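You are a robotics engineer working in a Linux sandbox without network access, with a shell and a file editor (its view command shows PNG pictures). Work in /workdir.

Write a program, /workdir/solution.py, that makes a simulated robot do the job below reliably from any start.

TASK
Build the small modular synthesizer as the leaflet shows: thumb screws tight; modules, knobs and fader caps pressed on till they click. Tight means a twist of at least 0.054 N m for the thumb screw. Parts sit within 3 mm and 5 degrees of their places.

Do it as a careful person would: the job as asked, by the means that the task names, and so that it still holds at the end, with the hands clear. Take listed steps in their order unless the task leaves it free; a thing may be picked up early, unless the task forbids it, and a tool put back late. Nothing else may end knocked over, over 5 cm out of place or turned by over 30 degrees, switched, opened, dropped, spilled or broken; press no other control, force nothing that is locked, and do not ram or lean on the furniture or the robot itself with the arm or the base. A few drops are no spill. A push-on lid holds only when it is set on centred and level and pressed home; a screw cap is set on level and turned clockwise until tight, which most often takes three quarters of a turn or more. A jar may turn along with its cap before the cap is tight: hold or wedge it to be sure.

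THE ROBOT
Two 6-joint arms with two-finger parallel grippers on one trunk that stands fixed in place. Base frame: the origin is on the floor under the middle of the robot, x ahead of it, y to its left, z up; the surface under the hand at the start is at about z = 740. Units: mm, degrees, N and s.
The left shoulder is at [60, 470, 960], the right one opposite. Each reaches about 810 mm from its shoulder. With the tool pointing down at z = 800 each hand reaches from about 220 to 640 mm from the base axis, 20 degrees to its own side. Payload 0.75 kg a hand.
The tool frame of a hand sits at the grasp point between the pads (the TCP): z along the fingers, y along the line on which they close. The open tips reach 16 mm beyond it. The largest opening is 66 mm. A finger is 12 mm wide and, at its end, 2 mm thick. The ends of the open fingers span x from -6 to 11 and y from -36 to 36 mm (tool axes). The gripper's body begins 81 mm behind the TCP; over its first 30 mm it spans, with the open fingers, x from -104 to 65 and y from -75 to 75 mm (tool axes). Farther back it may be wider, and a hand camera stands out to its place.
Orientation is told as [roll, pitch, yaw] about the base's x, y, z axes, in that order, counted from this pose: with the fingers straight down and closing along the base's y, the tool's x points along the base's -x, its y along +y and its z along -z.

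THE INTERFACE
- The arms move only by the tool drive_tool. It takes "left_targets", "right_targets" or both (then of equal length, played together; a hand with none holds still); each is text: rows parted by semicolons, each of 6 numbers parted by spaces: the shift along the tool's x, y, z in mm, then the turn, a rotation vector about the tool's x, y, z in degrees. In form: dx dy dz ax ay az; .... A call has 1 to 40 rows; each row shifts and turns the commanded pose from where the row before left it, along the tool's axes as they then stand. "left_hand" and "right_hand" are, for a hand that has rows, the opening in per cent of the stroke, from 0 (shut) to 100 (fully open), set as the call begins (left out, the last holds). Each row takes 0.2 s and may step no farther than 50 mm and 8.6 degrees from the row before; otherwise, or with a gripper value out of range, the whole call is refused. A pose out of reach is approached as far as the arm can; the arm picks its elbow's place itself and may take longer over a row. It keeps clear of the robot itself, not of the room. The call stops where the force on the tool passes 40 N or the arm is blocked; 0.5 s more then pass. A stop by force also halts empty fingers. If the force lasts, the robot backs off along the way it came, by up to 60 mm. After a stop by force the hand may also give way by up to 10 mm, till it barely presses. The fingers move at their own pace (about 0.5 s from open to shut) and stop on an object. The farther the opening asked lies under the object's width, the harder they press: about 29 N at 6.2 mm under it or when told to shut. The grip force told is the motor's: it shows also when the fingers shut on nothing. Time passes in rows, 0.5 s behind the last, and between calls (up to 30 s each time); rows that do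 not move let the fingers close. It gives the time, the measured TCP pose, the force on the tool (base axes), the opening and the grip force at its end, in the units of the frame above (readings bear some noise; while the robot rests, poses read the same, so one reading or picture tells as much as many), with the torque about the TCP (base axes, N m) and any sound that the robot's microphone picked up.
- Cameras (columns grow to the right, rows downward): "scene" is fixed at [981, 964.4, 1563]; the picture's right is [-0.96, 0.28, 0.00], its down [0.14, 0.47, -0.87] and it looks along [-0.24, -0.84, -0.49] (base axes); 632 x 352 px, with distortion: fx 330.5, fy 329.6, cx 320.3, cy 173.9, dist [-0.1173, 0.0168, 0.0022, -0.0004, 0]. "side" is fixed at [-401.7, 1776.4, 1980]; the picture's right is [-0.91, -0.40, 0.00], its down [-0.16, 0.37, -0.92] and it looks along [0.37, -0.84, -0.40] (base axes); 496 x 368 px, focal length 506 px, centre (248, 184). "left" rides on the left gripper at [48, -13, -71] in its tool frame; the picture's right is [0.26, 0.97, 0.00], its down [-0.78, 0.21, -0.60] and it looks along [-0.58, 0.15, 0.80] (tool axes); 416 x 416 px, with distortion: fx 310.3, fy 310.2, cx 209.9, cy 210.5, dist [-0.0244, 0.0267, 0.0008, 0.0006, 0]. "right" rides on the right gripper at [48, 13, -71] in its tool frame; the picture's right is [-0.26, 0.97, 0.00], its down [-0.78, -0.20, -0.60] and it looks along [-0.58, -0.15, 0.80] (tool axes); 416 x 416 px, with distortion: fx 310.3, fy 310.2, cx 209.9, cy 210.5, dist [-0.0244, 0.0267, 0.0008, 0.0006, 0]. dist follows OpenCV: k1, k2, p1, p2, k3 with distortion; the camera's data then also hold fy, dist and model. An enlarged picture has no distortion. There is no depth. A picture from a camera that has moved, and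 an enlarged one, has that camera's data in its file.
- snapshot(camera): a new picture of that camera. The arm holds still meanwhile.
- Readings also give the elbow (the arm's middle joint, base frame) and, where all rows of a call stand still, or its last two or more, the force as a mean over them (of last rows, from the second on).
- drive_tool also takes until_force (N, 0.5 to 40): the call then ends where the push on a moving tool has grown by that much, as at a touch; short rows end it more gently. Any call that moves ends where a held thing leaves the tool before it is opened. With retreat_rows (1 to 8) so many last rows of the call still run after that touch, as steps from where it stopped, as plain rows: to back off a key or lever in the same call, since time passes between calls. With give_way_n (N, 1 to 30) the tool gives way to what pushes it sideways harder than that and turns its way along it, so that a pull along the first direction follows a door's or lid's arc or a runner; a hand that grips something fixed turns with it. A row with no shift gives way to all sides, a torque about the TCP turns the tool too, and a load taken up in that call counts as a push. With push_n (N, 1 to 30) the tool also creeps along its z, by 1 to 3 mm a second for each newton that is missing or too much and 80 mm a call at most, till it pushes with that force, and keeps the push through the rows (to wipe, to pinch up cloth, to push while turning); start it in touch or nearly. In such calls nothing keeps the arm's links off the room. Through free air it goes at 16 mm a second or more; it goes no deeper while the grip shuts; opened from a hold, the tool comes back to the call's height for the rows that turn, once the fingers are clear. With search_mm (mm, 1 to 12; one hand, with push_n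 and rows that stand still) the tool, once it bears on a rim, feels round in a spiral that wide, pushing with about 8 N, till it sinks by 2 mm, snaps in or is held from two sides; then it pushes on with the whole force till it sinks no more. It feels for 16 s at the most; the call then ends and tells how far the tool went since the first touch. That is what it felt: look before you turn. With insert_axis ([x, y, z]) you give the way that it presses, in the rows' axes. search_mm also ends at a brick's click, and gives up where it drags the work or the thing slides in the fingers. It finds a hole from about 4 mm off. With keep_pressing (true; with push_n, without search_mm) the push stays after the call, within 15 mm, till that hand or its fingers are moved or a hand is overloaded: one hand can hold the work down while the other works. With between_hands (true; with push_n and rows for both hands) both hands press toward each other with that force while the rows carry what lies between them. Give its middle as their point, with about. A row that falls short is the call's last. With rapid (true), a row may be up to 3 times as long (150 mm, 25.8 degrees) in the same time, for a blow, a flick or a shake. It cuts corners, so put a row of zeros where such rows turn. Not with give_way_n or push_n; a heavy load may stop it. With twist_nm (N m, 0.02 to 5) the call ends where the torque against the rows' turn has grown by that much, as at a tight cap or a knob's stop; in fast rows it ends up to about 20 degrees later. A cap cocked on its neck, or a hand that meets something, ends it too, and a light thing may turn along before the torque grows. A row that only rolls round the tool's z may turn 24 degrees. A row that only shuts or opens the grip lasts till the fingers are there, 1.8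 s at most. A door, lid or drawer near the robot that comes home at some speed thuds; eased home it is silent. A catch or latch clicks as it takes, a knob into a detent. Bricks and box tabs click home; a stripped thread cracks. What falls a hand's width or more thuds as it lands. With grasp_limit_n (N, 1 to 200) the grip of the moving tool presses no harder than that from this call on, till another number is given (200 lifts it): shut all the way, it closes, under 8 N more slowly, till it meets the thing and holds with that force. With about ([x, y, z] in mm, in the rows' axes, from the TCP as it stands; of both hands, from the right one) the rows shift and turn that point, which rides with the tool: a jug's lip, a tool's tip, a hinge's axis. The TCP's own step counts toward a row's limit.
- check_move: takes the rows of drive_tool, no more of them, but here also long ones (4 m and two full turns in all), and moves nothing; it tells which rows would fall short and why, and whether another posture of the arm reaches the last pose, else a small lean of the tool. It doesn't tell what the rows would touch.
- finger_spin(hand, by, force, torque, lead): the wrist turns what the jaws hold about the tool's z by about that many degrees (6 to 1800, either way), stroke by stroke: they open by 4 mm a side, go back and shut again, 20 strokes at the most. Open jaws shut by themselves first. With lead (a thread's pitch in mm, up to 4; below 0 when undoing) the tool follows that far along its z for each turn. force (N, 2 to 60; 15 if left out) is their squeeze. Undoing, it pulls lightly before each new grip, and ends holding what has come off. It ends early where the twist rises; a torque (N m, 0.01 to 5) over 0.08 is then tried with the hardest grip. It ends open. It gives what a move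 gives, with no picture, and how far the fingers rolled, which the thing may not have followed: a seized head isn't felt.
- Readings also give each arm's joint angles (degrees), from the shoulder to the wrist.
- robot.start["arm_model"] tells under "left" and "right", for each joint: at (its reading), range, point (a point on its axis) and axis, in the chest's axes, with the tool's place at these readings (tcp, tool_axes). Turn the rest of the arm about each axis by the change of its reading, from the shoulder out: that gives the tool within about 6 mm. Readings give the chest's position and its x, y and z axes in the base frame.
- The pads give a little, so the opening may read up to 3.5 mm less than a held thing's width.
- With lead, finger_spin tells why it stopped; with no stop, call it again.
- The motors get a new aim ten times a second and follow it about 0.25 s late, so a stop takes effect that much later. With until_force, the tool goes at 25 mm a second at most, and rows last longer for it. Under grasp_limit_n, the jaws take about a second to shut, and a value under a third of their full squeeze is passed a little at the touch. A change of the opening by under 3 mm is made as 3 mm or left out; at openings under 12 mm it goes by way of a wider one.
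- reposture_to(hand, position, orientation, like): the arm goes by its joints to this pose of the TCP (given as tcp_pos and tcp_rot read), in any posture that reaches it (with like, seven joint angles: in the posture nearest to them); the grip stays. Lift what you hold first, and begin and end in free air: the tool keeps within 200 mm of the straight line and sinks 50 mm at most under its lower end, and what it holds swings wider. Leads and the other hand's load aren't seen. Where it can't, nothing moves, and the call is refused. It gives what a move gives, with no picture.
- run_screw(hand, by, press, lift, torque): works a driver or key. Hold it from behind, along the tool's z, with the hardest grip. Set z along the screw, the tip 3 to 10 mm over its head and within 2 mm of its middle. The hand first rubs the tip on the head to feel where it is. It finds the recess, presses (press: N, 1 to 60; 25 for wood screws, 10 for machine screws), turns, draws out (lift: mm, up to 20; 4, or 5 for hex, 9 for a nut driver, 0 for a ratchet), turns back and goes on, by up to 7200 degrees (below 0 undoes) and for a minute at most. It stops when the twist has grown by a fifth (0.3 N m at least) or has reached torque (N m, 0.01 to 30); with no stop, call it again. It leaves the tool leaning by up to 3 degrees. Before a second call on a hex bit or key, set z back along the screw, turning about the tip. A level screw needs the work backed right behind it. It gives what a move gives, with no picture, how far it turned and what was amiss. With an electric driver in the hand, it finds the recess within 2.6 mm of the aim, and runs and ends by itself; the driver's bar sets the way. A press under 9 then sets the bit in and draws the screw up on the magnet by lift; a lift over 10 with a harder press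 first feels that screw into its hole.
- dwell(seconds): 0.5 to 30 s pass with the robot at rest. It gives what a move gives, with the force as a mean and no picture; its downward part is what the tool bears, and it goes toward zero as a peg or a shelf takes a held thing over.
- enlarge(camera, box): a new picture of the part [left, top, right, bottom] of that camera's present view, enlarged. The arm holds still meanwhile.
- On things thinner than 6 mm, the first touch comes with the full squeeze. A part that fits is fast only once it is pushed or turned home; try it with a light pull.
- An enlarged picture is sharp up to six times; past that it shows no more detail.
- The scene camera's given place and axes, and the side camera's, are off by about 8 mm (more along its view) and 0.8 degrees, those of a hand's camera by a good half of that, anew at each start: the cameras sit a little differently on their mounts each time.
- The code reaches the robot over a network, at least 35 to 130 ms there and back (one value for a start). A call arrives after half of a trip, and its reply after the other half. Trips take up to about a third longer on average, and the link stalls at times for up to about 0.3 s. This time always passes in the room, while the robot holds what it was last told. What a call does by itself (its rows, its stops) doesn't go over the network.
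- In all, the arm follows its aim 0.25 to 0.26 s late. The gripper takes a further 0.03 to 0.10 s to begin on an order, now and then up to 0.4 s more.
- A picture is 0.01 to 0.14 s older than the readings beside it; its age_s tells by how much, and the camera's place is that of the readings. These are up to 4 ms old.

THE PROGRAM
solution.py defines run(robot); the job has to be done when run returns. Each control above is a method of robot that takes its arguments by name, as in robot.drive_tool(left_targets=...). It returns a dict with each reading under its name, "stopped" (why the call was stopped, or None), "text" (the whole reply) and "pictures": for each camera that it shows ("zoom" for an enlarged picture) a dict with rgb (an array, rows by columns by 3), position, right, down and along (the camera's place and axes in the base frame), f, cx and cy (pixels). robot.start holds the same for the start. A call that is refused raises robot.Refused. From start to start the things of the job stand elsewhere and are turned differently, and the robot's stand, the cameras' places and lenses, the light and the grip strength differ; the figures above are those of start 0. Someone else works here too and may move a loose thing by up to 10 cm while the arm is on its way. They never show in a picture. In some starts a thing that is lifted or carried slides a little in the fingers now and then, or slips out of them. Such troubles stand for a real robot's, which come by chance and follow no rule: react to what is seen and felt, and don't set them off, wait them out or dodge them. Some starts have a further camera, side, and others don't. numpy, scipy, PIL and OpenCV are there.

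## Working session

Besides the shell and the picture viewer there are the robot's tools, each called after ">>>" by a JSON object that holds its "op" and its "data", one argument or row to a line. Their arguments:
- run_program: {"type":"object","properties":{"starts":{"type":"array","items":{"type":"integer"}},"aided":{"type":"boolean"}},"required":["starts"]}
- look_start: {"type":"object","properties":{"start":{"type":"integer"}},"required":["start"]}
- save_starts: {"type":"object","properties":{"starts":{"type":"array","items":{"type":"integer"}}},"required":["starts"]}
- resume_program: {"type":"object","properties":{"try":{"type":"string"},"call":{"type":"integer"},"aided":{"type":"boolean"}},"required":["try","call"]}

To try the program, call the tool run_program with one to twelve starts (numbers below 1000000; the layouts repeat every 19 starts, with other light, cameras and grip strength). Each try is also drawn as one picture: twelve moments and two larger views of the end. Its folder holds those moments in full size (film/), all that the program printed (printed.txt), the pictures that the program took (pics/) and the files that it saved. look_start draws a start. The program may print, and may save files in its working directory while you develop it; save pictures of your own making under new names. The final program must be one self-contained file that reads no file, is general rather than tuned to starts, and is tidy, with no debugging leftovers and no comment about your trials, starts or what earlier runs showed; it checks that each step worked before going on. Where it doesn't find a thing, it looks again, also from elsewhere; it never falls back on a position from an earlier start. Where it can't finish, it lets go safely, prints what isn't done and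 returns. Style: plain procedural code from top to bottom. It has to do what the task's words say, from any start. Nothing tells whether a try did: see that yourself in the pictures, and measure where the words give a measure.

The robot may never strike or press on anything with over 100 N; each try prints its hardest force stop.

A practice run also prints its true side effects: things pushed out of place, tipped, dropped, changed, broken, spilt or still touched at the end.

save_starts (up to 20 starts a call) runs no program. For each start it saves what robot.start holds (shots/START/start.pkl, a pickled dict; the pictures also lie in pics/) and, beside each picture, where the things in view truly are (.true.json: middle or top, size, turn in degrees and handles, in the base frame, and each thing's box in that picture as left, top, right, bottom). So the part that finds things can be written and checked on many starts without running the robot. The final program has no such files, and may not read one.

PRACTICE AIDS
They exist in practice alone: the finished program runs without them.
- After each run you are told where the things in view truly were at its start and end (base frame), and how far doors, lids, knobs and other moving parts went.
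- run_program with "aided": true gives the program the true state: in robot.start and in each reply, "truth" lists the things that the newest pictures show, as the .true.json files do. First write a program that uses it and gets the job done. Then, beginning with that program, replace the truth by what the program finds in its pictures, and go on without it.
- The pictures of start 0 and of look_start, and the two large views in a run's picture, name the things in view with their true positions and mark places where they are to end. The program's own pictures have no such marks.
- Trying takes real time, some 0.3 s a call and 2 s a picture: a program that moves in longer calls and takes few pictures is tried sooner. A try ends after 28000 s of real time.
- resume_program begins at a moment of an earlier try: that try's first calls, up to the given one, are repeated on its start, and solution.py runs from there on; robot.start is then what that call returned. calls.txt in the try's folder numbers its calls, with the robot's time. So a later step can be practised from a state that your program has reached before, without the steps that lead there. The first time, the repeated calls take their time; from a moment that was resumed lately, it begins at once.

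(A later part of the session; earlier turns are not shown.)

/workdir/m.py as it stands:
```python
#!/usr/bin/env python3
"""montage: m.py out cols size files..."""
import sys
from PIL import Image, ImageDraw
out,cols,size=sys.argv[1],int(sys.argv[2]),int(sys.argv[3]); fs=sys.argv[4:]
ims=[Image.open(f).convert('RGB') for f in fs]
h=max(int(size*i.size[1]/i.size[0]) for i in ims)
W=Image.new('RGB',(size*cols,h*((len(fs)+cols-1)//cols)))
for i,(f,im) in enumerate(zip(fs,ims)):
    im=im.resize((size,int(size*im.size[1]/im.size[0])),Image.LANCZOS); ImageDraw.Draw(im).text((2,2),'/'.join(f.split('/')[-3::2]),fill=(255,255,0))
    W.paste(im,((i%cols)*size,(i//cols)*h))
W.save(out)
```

View /workdir/v/a.png

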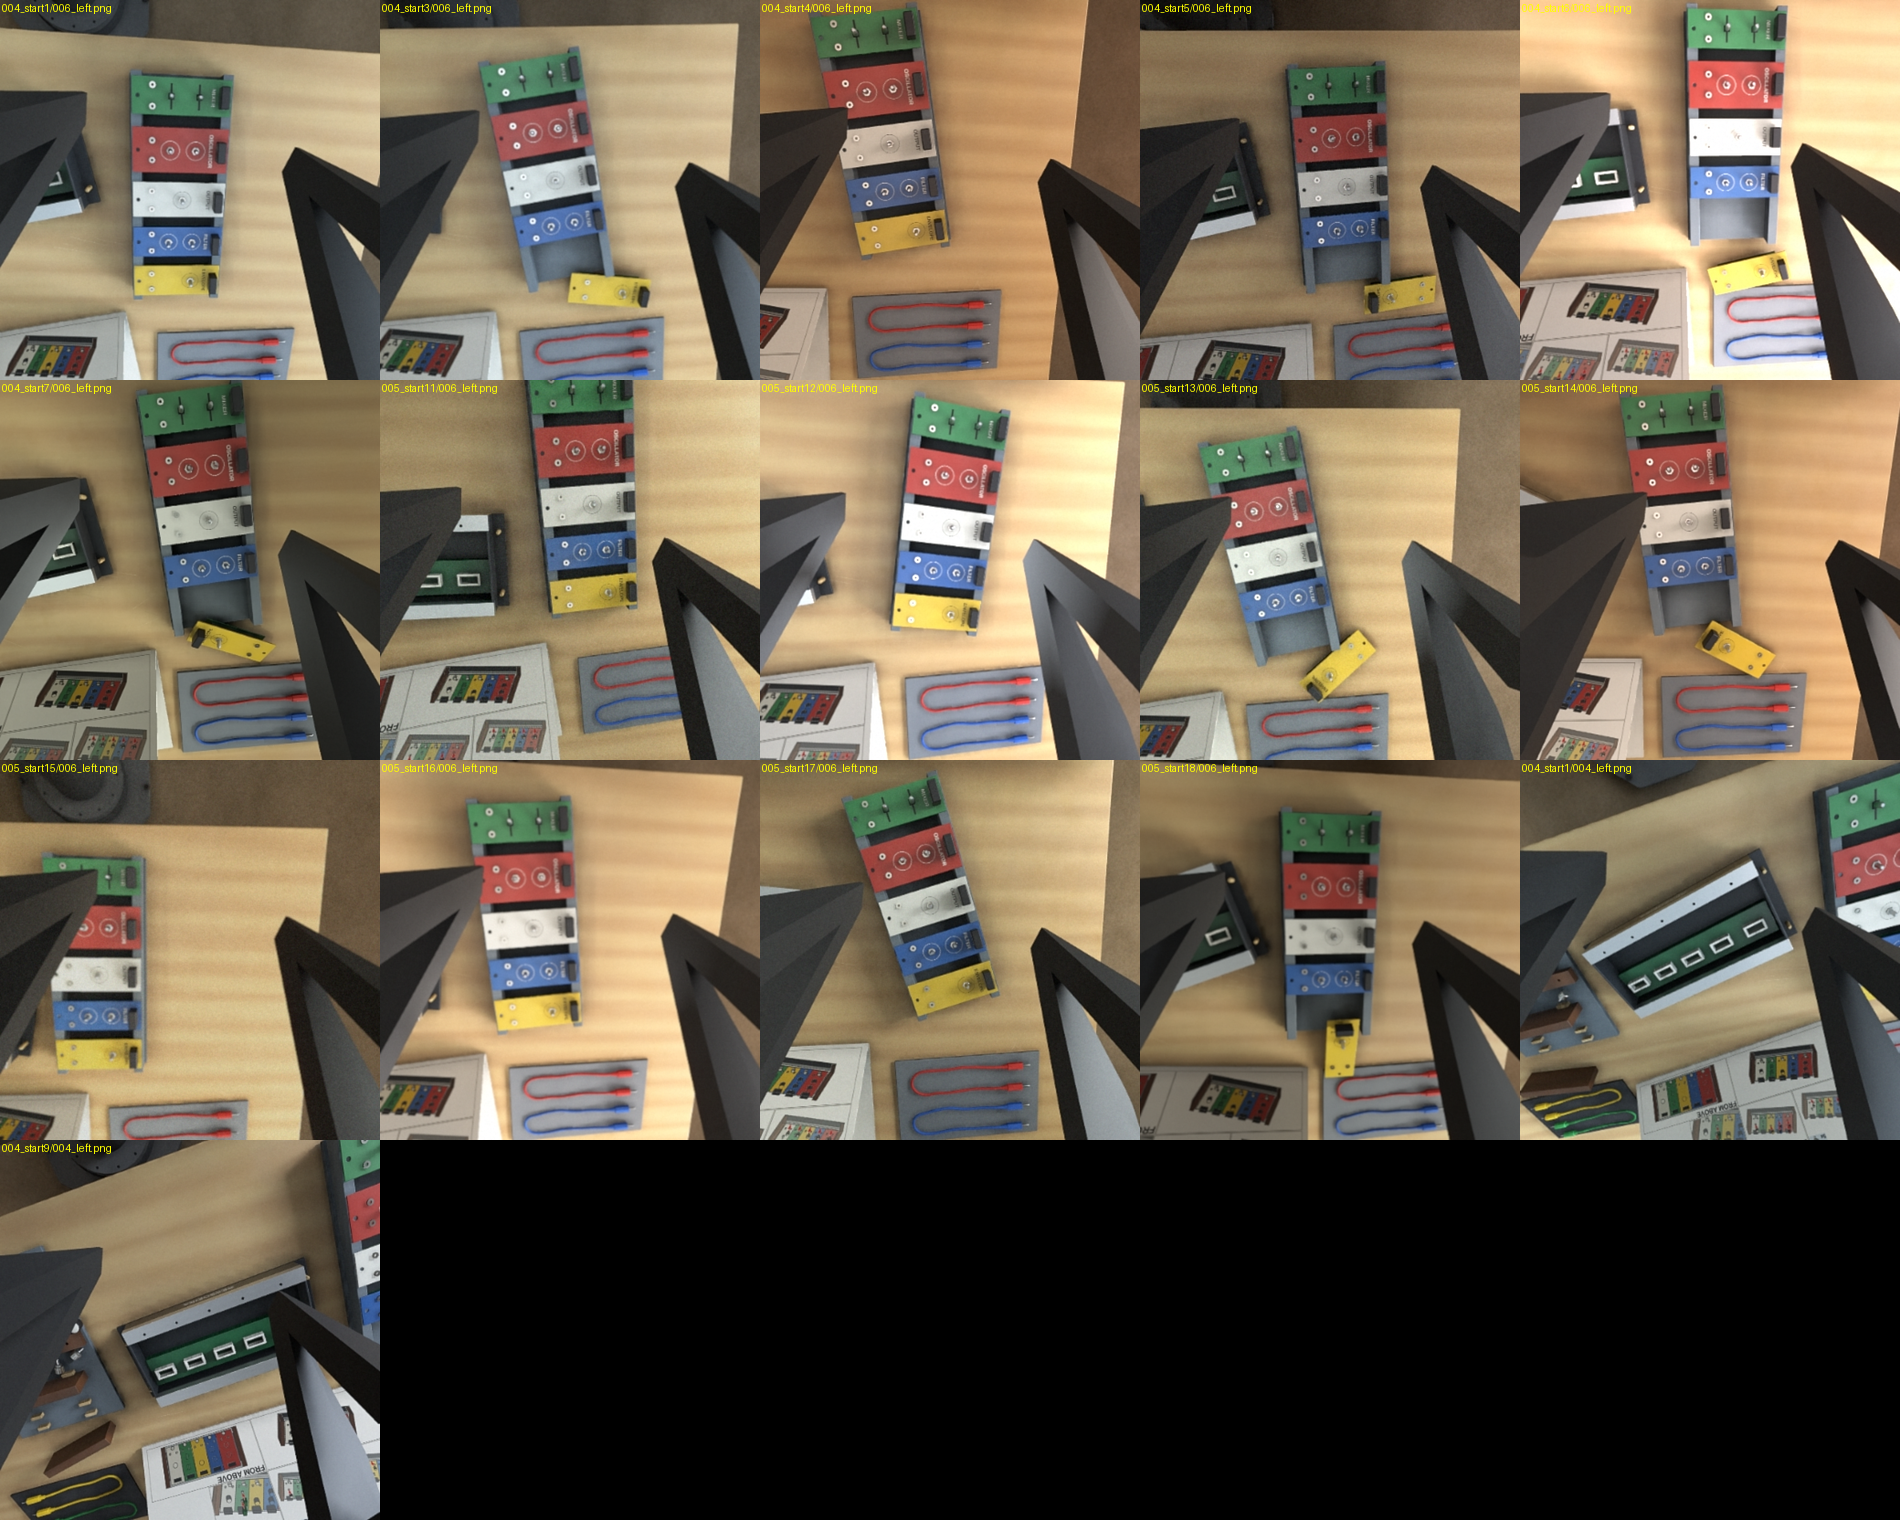

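```bash
cd /workdir; cat > dev/x0.py <<'E'
import numpy as np, cv2, pickle, time
from scipy.spatial.transform import Rotation
DOWN=np.diag([-1.,1,-1])
SHOULDER={'left':np.array([60.,470,960]),'right':np.array([60.,-470,960])}
MIRROR={'left':np.array([-1,1,1,-1,1,-1.]),'right':np.ones(6)}
UPPER=np.array([59.55,0,300.]); FORE=300.; HAND=199.7
FLANGE=np.array([[0,0,1.],[0,1,0],[-1,0,0]])
def rot(ax,d):
    c,s=np.cos(np.radians(d)),np.sin(np.radians(d))
    return np.array({'x':[[1,0,0],[0,c,-s],[0,s,c]],'y':[[c,0,s],[0,1,0],[-s,0,c]],'z':[[c,-s,0],[s,c,0],[0,0,1]]}[ax])
def pose(R=np.eye(3),p=(0,0,0)):
    T=np.eye(4);T[:3,:3]=R;T[:3,3]=p;return T
inv=np.linalg.inv
def rpy(r,p,y): return rot('z',y)@rot('y',p)@rot('x',r)@DOWN
def fk(h,q):
    A=rot('z',q[0])@rot('y',q[1]); B=A@rot('y',q[2]-90); C=B@rot('x',q[3])@rot('y',q[4])@rot('x',q[5])
    return pose(C@FLANGE,SHOULDER[h]+A@UPPER+B[:,0]*FORE+C[:,0]*HAND)
def ik(h,T):
    w=T[:3,3]-HAND*T[:3,2]-SHOULDER[h]; r=np.hypot(*w[:2]); d=np.linalg.norm(w); U=np.linalg.norm(UPPER)
    if d>U+FORE-1: return None
    q0=np.degrees(np.arctan2(w[1],w[0])); a=np.degrees(np.arccos((U*U+d*d-FORE**2)/(2*U*d))); b=np.degrees(np.arccos((d*d-U*U-FORE**2)/(2*U*FORE)))
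    off=np.degrees(np.arctan2(UPPER[0],UPPER[2]))
    q1=np.degrees(np.arctan2(r,w[2]))-a-off; q2=b+off
    M=(rot('z',q0)@rot('y',q1+q2-90)).T@T[:3,:3]@FLANGE.T
    return np.array([q0,q1,q2,np.degrees(np.arctan2(M[1,0],-M[2,0])),np.degrees(np.arccos(M[0,0])),np.degrees(np.arctan2(M[0,1],M[0,2]))])
S={'log':[]}
LOG=open('log.txt','w')
def log(*a): print(*a,file=LOG,flush=True)
def meas(h): return pose(rpy(*S['last'][h+'_tcp_rot']),S['last'][h+'_tcp_pos'])
def joints(h): return np.delete(S['last'][h+'_joint angles'],2)*MIRROR[h]
def init(robot):
    S['robot']=robot; S['last']=robot.start; S['cmd']={h:meas(h) for h in('left','right')}
def rv(R): return Rotation.from_matrix(R).as_rotvec(degrees=True)
def drive(h,Ts,grip=None,**kw):
    rows=[];P=S['cmd'][h]
    for T in Ts:
        D=inv(P)@T; rows.append(np.r_[D[:3,3],rv(D[:3,:3])]); P=T
    a={h+'_targets':'; '.join(' '.join('%.4f'%v for v in r) for r in rows)}
    if grip is not None: a[h+'_hand']=grip
    t0=time.time()
    r=S['robot'].drive_tool(**a,**kw); S['last']=r; S['cmd'][h]=P; M=meas(h)
    log('t=%.1f real %.2f'%(r['time'],time.time()-t0),h[0],'cmd',P[:3,3].round(1),'err',(M-P)[:3,3].round(1),'dq',(ik(h,M)-ik(h,P)).round(2),'F',r[h+'_ft_force'],'w',r[h+'_gripper_width'],r[h+'_grip_force'],r['stopped'] or '',*[l for l in r['text'].split('\n') if not l.startswith(('left_','right_','time','chest','head','left joints','right joints'))])
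    return r
def jgo(h,T,grip=None,still=0):
    qa,qb=ik(h,S['cmd'][h]),ik(h,T)
    for n in range(1,200):
        Ts=[fk(h,qa+(qb-qa)*i/n) for i in range(n+1)]
        if all(np.linalg.norm((b-a)[:3,3])<45 and np.linalg.norm(rv(a[:3,:3].T@b[:3,:3]))<8.3 for a,b in zip(Ts,Ts[1:])): break
    Ts=Ts[1:]+[T]*still
    while Ts: r=drive(h,Ts[:40],grip); Ts=Ts[40:]
    return r
def line(h,T,n=1,grip=None,still=0,**kw):
    P=S['cmd'][h]; v=rv(P[:3,:3].T@T[:3,:3])
    return drive(h,[pose(P[:3,:3]@Rotation.from_rotvec(v*i/n,degrees=True).as_matrix(),P[:3,3]+(T-P)[:3,3]*i/n) for i in range(1,n+1)]+[T]*still,grip,**kw)
def shift(h,d,n=1,**kw): return line(h,pose(p=d)@S['cmd'][h],n,**kw)
def snap(h,box=None,tag=''):
    t0=time.time()
    r=S['robot'].snapshot(camera=h) if box is None else S['robot'].enlarge(camera=h,box=box)
    p=r['pictures'][h if box is None else 'zoom']
    if h in SHOULDER: p.update(hand=h,tool=meas(h),q=joints(h),cmd=S['cmd'][h],width=S['last'][h+'_gripper_width'])
    p.update(truth=r.get('truth'),tag=tag,box=box)
    n=len(S['log']); S['log'].append(0); pickle.dump(p,open('p%03d.pkl'%n,'wb')); cv2.imwrite('p%03d.png'%n,p['rgb'][...,::-1])
    log('pic',n,tag,'real %.2f'%(time.time()-t0)); return p
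def view(h,pt,dist,lean,yaw=0):
    """tool pose whose camera sees pt at dist; lean>0 leans the fingers outward."""
    pt=np.array(pt,float); az=np.degrees(np.arctan2(*(pt-SHOULDER[h])[1::-1]))
    R=rot('z',az+yaw)@rot('y',-lean)@DOWN; s=1 if h=='right' else -1
    c=np.array([48,13*s,-71.]); a=np.array([-.58,-.15*s,.8])
    return pose(R,pt-R@(c+a*dist))
E
cat dev/x0.py > solution.py; cat >> solution.py <<'E'
def run(robot):
    init(robot)
    for h in SHOULDER: log(h,joints(h),ik(h,meas(h)),(fk(h,joints(h))-meas(h))[:3,3])
    h='right'
    jgo(h,view(h,[375,-255,760],200,-10)); snap(h,tag='m0')
    for i in range(2): shift(h,[0,0,0],3)
    snap(h,tag='m0')
    for ax in range(3):
        for d in (1,1,1,1,-1,-1,-1,-1,-1,-1,3,-1):
            shift(h,np.eye(3)[ax]*d); snap(h,tag='m')
    for g in (75,50,25,10,0,100):
        shift(h,[0,0,0],1,grip=g); snap(h,tag='g')
    for pt,d,le,yw in (([320,-255,760],150,0,0),([320,-230,760],125,30,-60),([375,-275,760],135,30,0),([408,-211,760],140,0,0),([470,-255,760],200,0,50),([400,-255,760],300,-15,-40),([456,-90,760],170,20,0),([456,-90,760],200,0,-50)):
        jgo(h,view(h,pt,d,le,yw)); snap(h); snap(h,[130,130,290,290])
    jgo(h,pose(DOWN,[350,-300,1000]))
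    h='left'
    for pt,d,le,yw in (([456,41,770],300,0,45),([456,120,770],180,0,45),([456,170,760],170,20,-20),([400,41,780],170,30,45),([329,330,780],170,-15,0),([260,330,780],160,0,-40),([398,330,780],170,20,-50),([480,330,780],170,-15,0),([398,330,780],300,-15,30)):
        jgo(h,view(h,pt,d,le,yw)); snap(h); snap(h,[130,130,290,290])
    jgo(h,pose(rpy(0,0,-20),[560,560,1000]))
    snap('scene')
E
```

```text
(no output)
```

>>> {"op": "run_program", "data": {
  "starts": [0]
}}

```text
start 0: the program ran to its end; ended at 91 s after 143 calls; force stops 0; side effects: none; picture: runs/006_start0/film.png
truly, at the start (base frame, mm): small synthesizer case middle [456.0, 41.0, 762.0], turned -92.0 degrees; walnut cheek middle [438.0, -255.0, 772.0], turned 0.0 degrees; walnut cheek middle [498.0, -255.0, 772.0], turned 0.0 degrees; oscillator module middle [329.0, 330.0, 773.0], turned 0.0 degrees; filter module middle [462.0, 330.0, 773.0], turned 0.0 degrees; envelope module middle [526.0, 330.0, 773.0], turned 0.0 degrees; mixer module middle [260.0, 330.0, 773.0], turned 0.0 degrees; output module middle [398.0, 330.0, 773.0], turned 0.0 degrees; thumb screw middle [408.0, -211.0, 755.0], turned 62.0 degrees; thumb screw middle [352.0, -325.0, 755.0], turned 138.0 degrees; thumb screw middle [375.0, -255.0, 763.0], turned -90.0 degrees; thumb screw middle [375.0, -291.0, 763.0], turned -90.0 degrees; thumb screw middle [406.0, -294.0, 755.0], turned 37.0 degrees; blue topped knob middle [339.0, -368.0, 748.0], turned 80.0 degrees; yellow topped knob middle [320.0, -330.0, 757.0], turned -90.0 degrees; knob board middle [380.0, -255.0, 750.0], turned -90.0 degrees
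truly, at the end (base frame, mm): small synthesizer case middle [450.0, 9.0, 762.0], turned -83.0 degrees; walnut cheek middle [447.0, -264.0, 772.0], turned -1.0 degrees; walnut cheek middle [507.0, -264.0, 772.0], turned -1.0 degrees; oscillator module middle [329.0, 330.0, 773.0], turned 0.0 degrees; filter module middle [462.0, 330.0, 773.0], turned 0.0 degrees; envelope module middle [526.0, 330.0, 773.0], turned 0.0 degrees; mixer module middle [260.0, 330.0, 773.0], turned 0.0 degrees; output module middle [398.0, 330.0, 773.0], turned 0.0 degrees; thumb screw middle [418.0, -219.0, 755.0], turned 61.0 degrees; thumb screw middle [360.0, -332.0, 755.0], turned 137.0 degrees; thumb screw middle [385.0, -262.0, 763.0], turned -89.0 degrees; thumb screw middle [384.0, -298.0, 763.0], turned -65.0 degrees; thumb screw middle [415.0, -302.0, 755.0], turned 36.0 degrees; red topped knob middle [329.0, -286.0, 757.0], turned -91.0 degrees; blue topped knob middle [340.0, -371.0, 748.0], turned 78.0 degrees; yellow topped knob middle [328.0, -336.0, 757.0], turned -91.0 degrees
```

```bash
cd /workdir; grep -v '^pic' runs/006_start0/log.txt | sed 's/  */ /g; s/real [0-9.]* //; s/w 66.0 0.[01]//' | cut -c1-210; grep '^pic' runs/006_start0/log.txt | tail -40 | tr '\n' ' '; grep -v '^pic' runs/006_start0/log.txt | awk '{printf "%s ",$3}'
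```

```text
left [-52.7 20.3 68.3 -0. 92.4 -52.4] [-5.27968467e+01 2.02996922e+01 6.81779762e+01 2.95532196e-02
 9.23820496e+01 -5.24927855e+01] [ 0.24715921 0.77996321 -0.63326894]
right [31.4 0.7 91.8 0. 88.3 31.2] [3.13447615e+01 7.41529925e-01 9.17848795e+01 2.10972540e-02
 8.82795357e+01 3.12415363e+01] [-0.30488315 0.13478069 0.18373824]
t=1.6 r cmd [ 322.9 -270. 859.5] err [4.4 2.2 6.3] dq [-0.09 -0.39 -1.01 -0.13 0.71 0.19] F [1.0, 0.6, 3.9]  
t=2.9 r cmd [ 322.9 -270. 859.5] err [4. 1.9 4.9] dq [-0.09 -0.25 -0.88 -0.12 0.53 0.19] F [1.6, -0.1, 3.5]  
t=4.1 r cmd [ 322.9 -270. 859.5] err [3.9 1.8 4.7] dq [-0.09 -0.25 -0.83 -0.12 0.49 0.18] F [0.2, 0.5, 3.5]  
t=5.1 r cmd [ 323.9 -270. 859.5] err [2.6 1.8 3.9] dq [ 0.03 -0.26 -0.61 -0.11 0.38 0.2 ] F [-0.4, -0.4, 3.7]  
t=6.0 r cmd [ 324.9 -270. 859.5] err [1.6 1.7 3.7] dq [ 0.12 -0.37 -0.4 -0.11 0.27 0.19] F [-2.0, -0.1, 2.6]  
t=7.0 r cmd [ 325.9 -270. 859.5] err [0.6 1.6 3.3] dq [ 0.21 -0.4 -0.25 -0.11 0.25 0.18] F [-3.0, -1.8, 2.5]  
t=7.9 r cmd [ 326.9 -270. 859.5] err [-0.2 1.4 3.3] dq [ 0.2 -0.51 -0.07 0.02 0.18 0.2 ] F [-2.9, -1.1, 1.7]  
t=8.9 r cmd [ 325.9 -270. 859.5] err [1. 1.5 3.2] dq [ 0.11 -0.41 -0.22 -0.02 0.13 0.04] F [0.3, 1.4, 3.2]  
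t=9.8 r cmd [ 324.9 -270. 859.5] err [1.9 1.3 3. ] dq [-0.01 -0.29 -0.35 -0.02 0.14 0.02] F [1.9, 1.7, 1.0]  
t=10.8 r cmd [ 323.9 -270. 859.5] err [2.2 0.3 2.1] dq [-0.17 -0.13 -0.36 -0.04 0.19 -0.12] F [2.6, 1.8, 1.7]  
t=11.7 r cmd [ 322.9 -270. 859.5] err [2.7 0.1 1.6] dq [-0.24 -0.03 -0.4 -0.06 0.13 -0.19] F [3.7, 2.2, 1.6]  
t=12.7 r cmd [ 321.9 -270. 859.5] err [2.9 0.9 1.3] dq [-0.1 0.17 -0.61 -0.16 0.25 -0.1 ] F [4.2, 2.7, 1.1]  
t=13.6 r cmd [ 320.9 -270. 859.5] err [ 1.7 -0.2 0. ] dq [-0.13 0.25 -0.38 -0.15 0.23 -0.14] F [5.7, 3.1, -1.2]  
t=14.5 r cmd [ 323.9 -270. 859.5] err [-1.8 -0.4 -0.3] dq [ 0.17 -0.1 0.25 -0.08 0.06 0.13] F [-3.3, -0.8, 0.9]  
t=15.5 r cmd [ 322.9 -270. 859.5] err [-0.6 -0.3 -0.2] dq [ 0.08 -0.02 0.08 -0.11 0.04 0.04] F [-2.0, 0.2, 0.3]  
t=16.4 r cmd [ 322.9 -269. 859.5] err [-0.5 -1.2 -0.2] dq [-0.05 -0.09 0.19 -0.13 0.01 -0.07] F [-3.4, -3.5, 0.2]  
t=17.4 r cmd [ 322.9 -268. 859.5] err [-0.3 -2.1 -0.1] dq [-0.18 -0.16 0.27 -0.16 -0.01 -0.19] F [-2.1, -1.4, -1.0]  
t=18.3 r cmd [ 322.9 -267. 859.5] err [ 0.3 -2.3 0.3] dq [-0.25 -0.27 0.32 -0.18 -0.14 -0.25] F [-3.7, -3.4, -1.4]  
t=19.2 r cmd [ 322.9 -266. 859.5] err [ 0.4 -3.1 0.4] dq [-0.36 -0.34 0.4 -0.2 -0.15 -0.35] F [-4.6, -3.2, -2.0]  
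t=20.2 r cmd [ 322.9 -267. 859.5] err [ 0.5 -2. 0.5] dq [-0.23 -0.24 0.22 -0.18 -0.08 -0.23] F [-3.9, -3.2, -1.6]  
t=21.1 r cmd [ 322.9 -268. 859.5] err [ 0.6 -0.9 0.5] dq [-0.11 -0.13 0.05 -0.16 -0.02 -0.12] F [-2.9, -2.2, -1.2]  
t=22.0 r cmd [ 322.9 -269. 859.5] err [0.7 0.2 0.6] dq [ 0.02 -0.02 -0.13 -0.13 0.06 -0. ] F [0.6, -0.2, -0.3]  
t=23.0 r cmd [ 322.9 -270. 859.5] err [0.8 1. 0.6] dq [ 0.11 0.06 -0.26 -0.11 0.11 0.08] F [0.3, 0.2, 0.3]  
t=23.9 r cmd [ 322.9 -271. 859.5] err [1.3 1.4 0.6] dq [ 0.05 0.16 -0.41 0.01 0.15 0.06] F [2.5, 2.4, -0.6]  
t=24.8 r cmd [ 322.9 -272. 859.5] err [1.2 2.3 0.6] dq [ 0.17 0.23 -0.52 0.03 0.19 0.17] F [3.6, 3.0, -0.2]  
t=25.8 r cmd [ 322.9 -269. 859.5] err [ 1.2 -0.7 0.6] dq [-0.2 -0.05 -0.09 -0.04 0.04 -0.16] F [-2.8, -3.0, -0.7]  
t=26.7 r cmd [ 322.9 -270. 859.5] err [1.2 0.4 0.6] dq [-0.06 0.05 -0.25 -0.02 0.1 -0.04] F [-2.0, -2.0, -0.4]  
t=27.6 r cmd [ 322.9 -270. 860.5] err [ 1.3 0.4 -0.3] dq [-0.07 0.11 -0.14 -0.02 -0.17 -0.05] F [0.2, 0.8, -2.3]  
t=28.6 r cmd [ 322.9 -270. 861.5] err [ 1.2 0.4 -1.3] dq [-0.06 0.27 -0.13 -0.01 -0.24 -0.04] F [3.8, 2.8, -1.9]  
t=29.5 r cmd [ 322.9 -270. 862.5] err [ 0.3 -0.2 -1.8] dq [-0.06 0.28 0. -0. -0.19 -0.05] F [1.7, 1.7, -3.3]  
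t=30.5 r cmd [ 322.9 -270. 863.5] err [-0.1 -0.5 -2.6] dq [-0.07 0.42 0.02 0.01 -0.14 -0.06] F [4.3, 4.1, -5.0]  
t=31.4 r cmd [ 322.9 -270. 862.5] err [-0.1 -0.5 -1.6] dq [-0.07 0.3 -0.05 0.01 0.04 -0.05] F [3.4, 2.9, -4.1]  
t=32.3 r cmd [ 322.9 -270. 861.5] err [-0.1 -0.5 -0.5] dq [-0.07 0.18 -0.12 0. 0.24 -0.05] F [3.8, 2.7, -2.6]  
t=33.3 r cmd [ 322.9 -270. 860.5] err [ 0.4 -0.2 0.4] dq [-0.07 0.04 -0.16 -0.01 0.21 -0.05] F [4.3, 3.6, 0.4]  
t=34.2 r cmd [ 322.9 -270. 859.5] err [0.7 0.1 1.2] dq [-0.06 -0.11 -0.15 -0.01 0.16 -0.03] F [1.8, 1.7, 1.2]  
t=35.2 r cmd [ 322.9 -270. 858.5] err [1.3 0.4 2.1] dq [-0.07 -0.17 -0.28 -0.02 0.25 -0.04] F [0.8, 0.6, 1.4]  
t=36.1 r cmd [ 322.9 -270. 857.5] err [1.8 0.8 2.9] dq [-0.06 -0.28 -0.33 -0.03 0.21 -0.03] F [-1.6, -0.3, 2.2]  
t=37.0 r cmd [ 322.9 -270. 860.5] err [ 1.8 0.8 -0.1] dq [-0.06 0.07 -0.14 -0.03 -0.32 -0.03] F [-1.3, -0.4, -1.1]  
t=38.0 r cmd [ 322.9 -270. 859.5] err [1.7 0.7 0.9] dq [-0.07 -0.07 -0.17 -0.03 -0.15 -0.04] F [0.3, -0.1, 0.3]  
t=39.1 r cmd [ 322.9 -270. 859.5] err [1.7 0.7 0.8] dq [-0.07 -0.06 -0.17 -0.03 -0.17 -0.04] F [0.5, -0.5, 0.0] w 50.0 0.1 
t=40.3 r cmd [ 322.9 -270. 859.5] err [1.6 0.7 0.8] dq [-0.06 -0.07 -0.15 -0.03 -0.18 -0.03] F [0.5, 0.4, -0.5] w 32.8 0.0 
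t=41.4 r cmd [ 322.9 -270. 859.5] err [1.5 0.6 0.7] dq [-0.06 -0.08 -0.11 -0.03 -0.21 -0.03] F [0.6, 0.6, 0.0] w 16.8 0.0 
t=42.5 r cmd [ 322.9 -270. 859.5] err [1.5 0.6 0.7] dq [-0.06 -0.08 -0.11 -0.03 -0.21 -0.03] F [1.6, 0.6, 0.1] w 6.0 0.1 
t=43.7 r cmd [ 322.9 -270. 859.5] err [1.4 0.6 0.7] dq [-0.05 -0.04 -0.17 -0.02 -0.1 -0.03] F [0.6, -0.1, 0.3] w 0.0 22.7 
t=45.0 r cmd [ 322.9 -270. 859.5] err [1.3 0.5 0.6] dq [-0.05 -0.04 -0.13 -0.04 -0.12 -0.11] F [1.2, 0.5, 1.1]  
t=46.1 r cmd [ 283.9 -272.5 809. ] err [ 2.8 -0.7 -0. ] dq [-0.4 0.51 -0.82 -0.12 0.91 0.29] F [5.1, 4.6, -4.1]  
t=48.8 r cmd [ 287.6 -213.9 772.9] err [ 2.8 -2. 1. ] dq [-0.48 -0.08 -0.11 0.06 0.32 -0.46] F [-2.1, -4.8, 4.8]  
t=51.5 r cmd [ 333.1 -292.4 776.9] err [ 0.7 3.4 -0.6] dq [ 0.77 0.38 -0.44 2.67 0.1 -3.71] F [2.8, 4.9, -7.1]  
t=55.7 r cmd [ 376.6 -224.4 801. ] err [ 4.4 -1.5 2.6] dq [-0.25 -0.02 -0.64 -0.82 0.57 0.06] F [-5.8, -4.2, 1.8]  
t=57.7 r cmd [ 438.9 -317.8 849. ] err [-2. -1.5 -7.8] dq [-0.06 1.09 0.01 -0.09 0.04 0.17] F [1.6, 0.7, -6.3]  
t=61.0 r cmd [ 327. -212.9 955.9] err [ 1.5 -2.4 -7.7] dq [-0.15 0.92 0.28 -0.55 -0.35 -0.09] F [1.4, 0.4, -5.0]  
t=63.6 r cmd [ 397. -129.3 803.8] err [3. 0.6 5.7] dq [-0.12 -0.5 -0.43 -0.45 0.54 0.68] F [0.2, -1.0, 2.5]  
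t=66.0 r cmd [390.2 -65.8 849. ] err [ 2.5 -1.9 1.6] dq [-0.1 -0.06 -0.21 -0.68 0.33 -0.05] F [-7.8, -9.5, 0.6]  
t=68.3 r cmd [ 350. -300. 1000.] err [ 1.9 2.3 -2.5] dq [ 0.16 0.76 -0.38 0.02 -0.15 0.36] F [7.0, 4.5, -0.9]  
t=69.6 l cmd [328.8 14.1 939. ] err [0.2 3.1 0.5] dq [ 0.19 -0.36 0.55 -0.01 0.18 0. ] F [-7.1, 11.6, -2.2]  
t=71.2 l cmd [400.6 102.6 843. ] err [ 1.6 0.4 -4.3] dq [ 0.24 0.78 -0.52 -0.2 0.15 0.15] F [6.0, -6.1, -0.3]  
t=73.9 l cmd [407.6 221.8 803.8] err [-0.5 -1.9 -6.2] dq [-0.15 1.21 -0.66 -0.38 0.28 -0.04] F [8.0, -4.3, -4.2]  
t=76.6 l cmd [322.7 37.4 811. ] err [-0.3 -0.2 1.4] dq [ 0.03 -0.19 -0.07 -0.47 0.13 0.56] F [-2.7, 8.6, 2.3]  
t=79.3 l cmd [294.8 333.7 855.9] err [ 2.3 -4.3 -2.6] dq [-0.4 0.91 -0.69 -0.22 -0.33 -0.27] F [6.6, -3.2, -2.9]  
t=81.5 l cmd [237.8 370.4 837. ] err [ 0.9 -4. 0.3] dq [-0.37 0.4 -0.5 -0.77 0.04 -0.18] F [5.7, -4.0, -1.5]  
t=83.4 l cmd [365.1 392.8 823.8] err [-4.2 -3.3 -3. ] dq [-0.16 0.24 0.84 -1.96 -0.37 2. ] F [-5.6, 0.6, 3.0]  
t=86.3 l cmd [445.6 328.3 855.9] err [-1.3 -0.4 0. ] dq [ 0.28 -0.26 0.44 -0.83 -0.29 0.92] F [-8.2, 3.1, 0.6]  
t=88.1 l cmd [324.9 288.1 975.9] err [ 2.7 0.3 -3.4] dq [ 0.5 0.54 0.02 -0.36 -0.55 0.89] F [8.3, -3.8, 0.2]  
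t=90.8 l cmd [ 560. 560. 1000.] err [-0.2 3.4 -6.5] dq [ 0.84 0.77 -0.05 -1.16 0.08 -0.02] F [-14.2, -2.3, -4.9]  
pic 39 g real 0.64 pic 40 g real 0.65 pic 41 g real 0.61 pic 42 g real 0.61 pic 43 g real 0.99 pic 44  real 0.48 pic 45  real 0.50 pic 46  real 1.18 pic 47  real 0.88 pic 48  real 1.05 pic 49  real 0.51 pic 50  real 0.51 pic 51  real 0.59 pic 52  real 0.93 pic 53  real 0.53 pic 54  real 0.66 pic 55  real 0.58 pic 56  real 1.01 pic 57  real 0.59 pic 58  real 0.51 pic 59  real 0.54 pic 60  real 0.82 pic 61  real 0.61 pic 62  real 0.56 pic 63  real 0.52 pic 64  real 0.80 pic 65  real 0.64 pic 66  real 0.89 pic 67  real 0.51 pic 68  real 0.61 pic 69  real 0.60 pic 70  real 0.57 pic 71  real 0.70 pic 72  real 0.79 pic 73  real 0.60 pic 74  real 0.62 pic 75  real 0.52 pic 76  real 0.78 pic 77  real 0.46 pic 78  real 0.74 20.3 [ 0.7 [-0.30488315 1.73 1.18 1.09 0.86 0.73 0.82 0.88 0.86 0.83 0.79 0.88 0.73 0.85 0.90 0.81 0.74 0.78 0.82 0.80 0.74 0.84 0.78 0.70 0.85 0.82 0.89 0.69 0.80 0.84 0.68 0.89 0.81 0.86 0.81 0.78 0.84 0.82 0.78 0.81 1.04 0.96 1.07 0.98 1.10 1.20 1.05 2.98 6.49 11.91 1.85 2.99 2.46 2.15 2.05 1.34 1.45 2.37 3.16 2.59 2.08 1.57 2.74 1.73 2.47 
```

```bash
cd /workdir
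./m.py v/a.png 4 480 runs/006_start0/p0{37,40,42,44,45,47,48,49,50,51,52,56}.png;  ./m.py v/b.png 4 480 runs/006_start0/p0{60,62,63,64,66,68,69,70,71,72,73,76}.png
```

```text
(no output)
```

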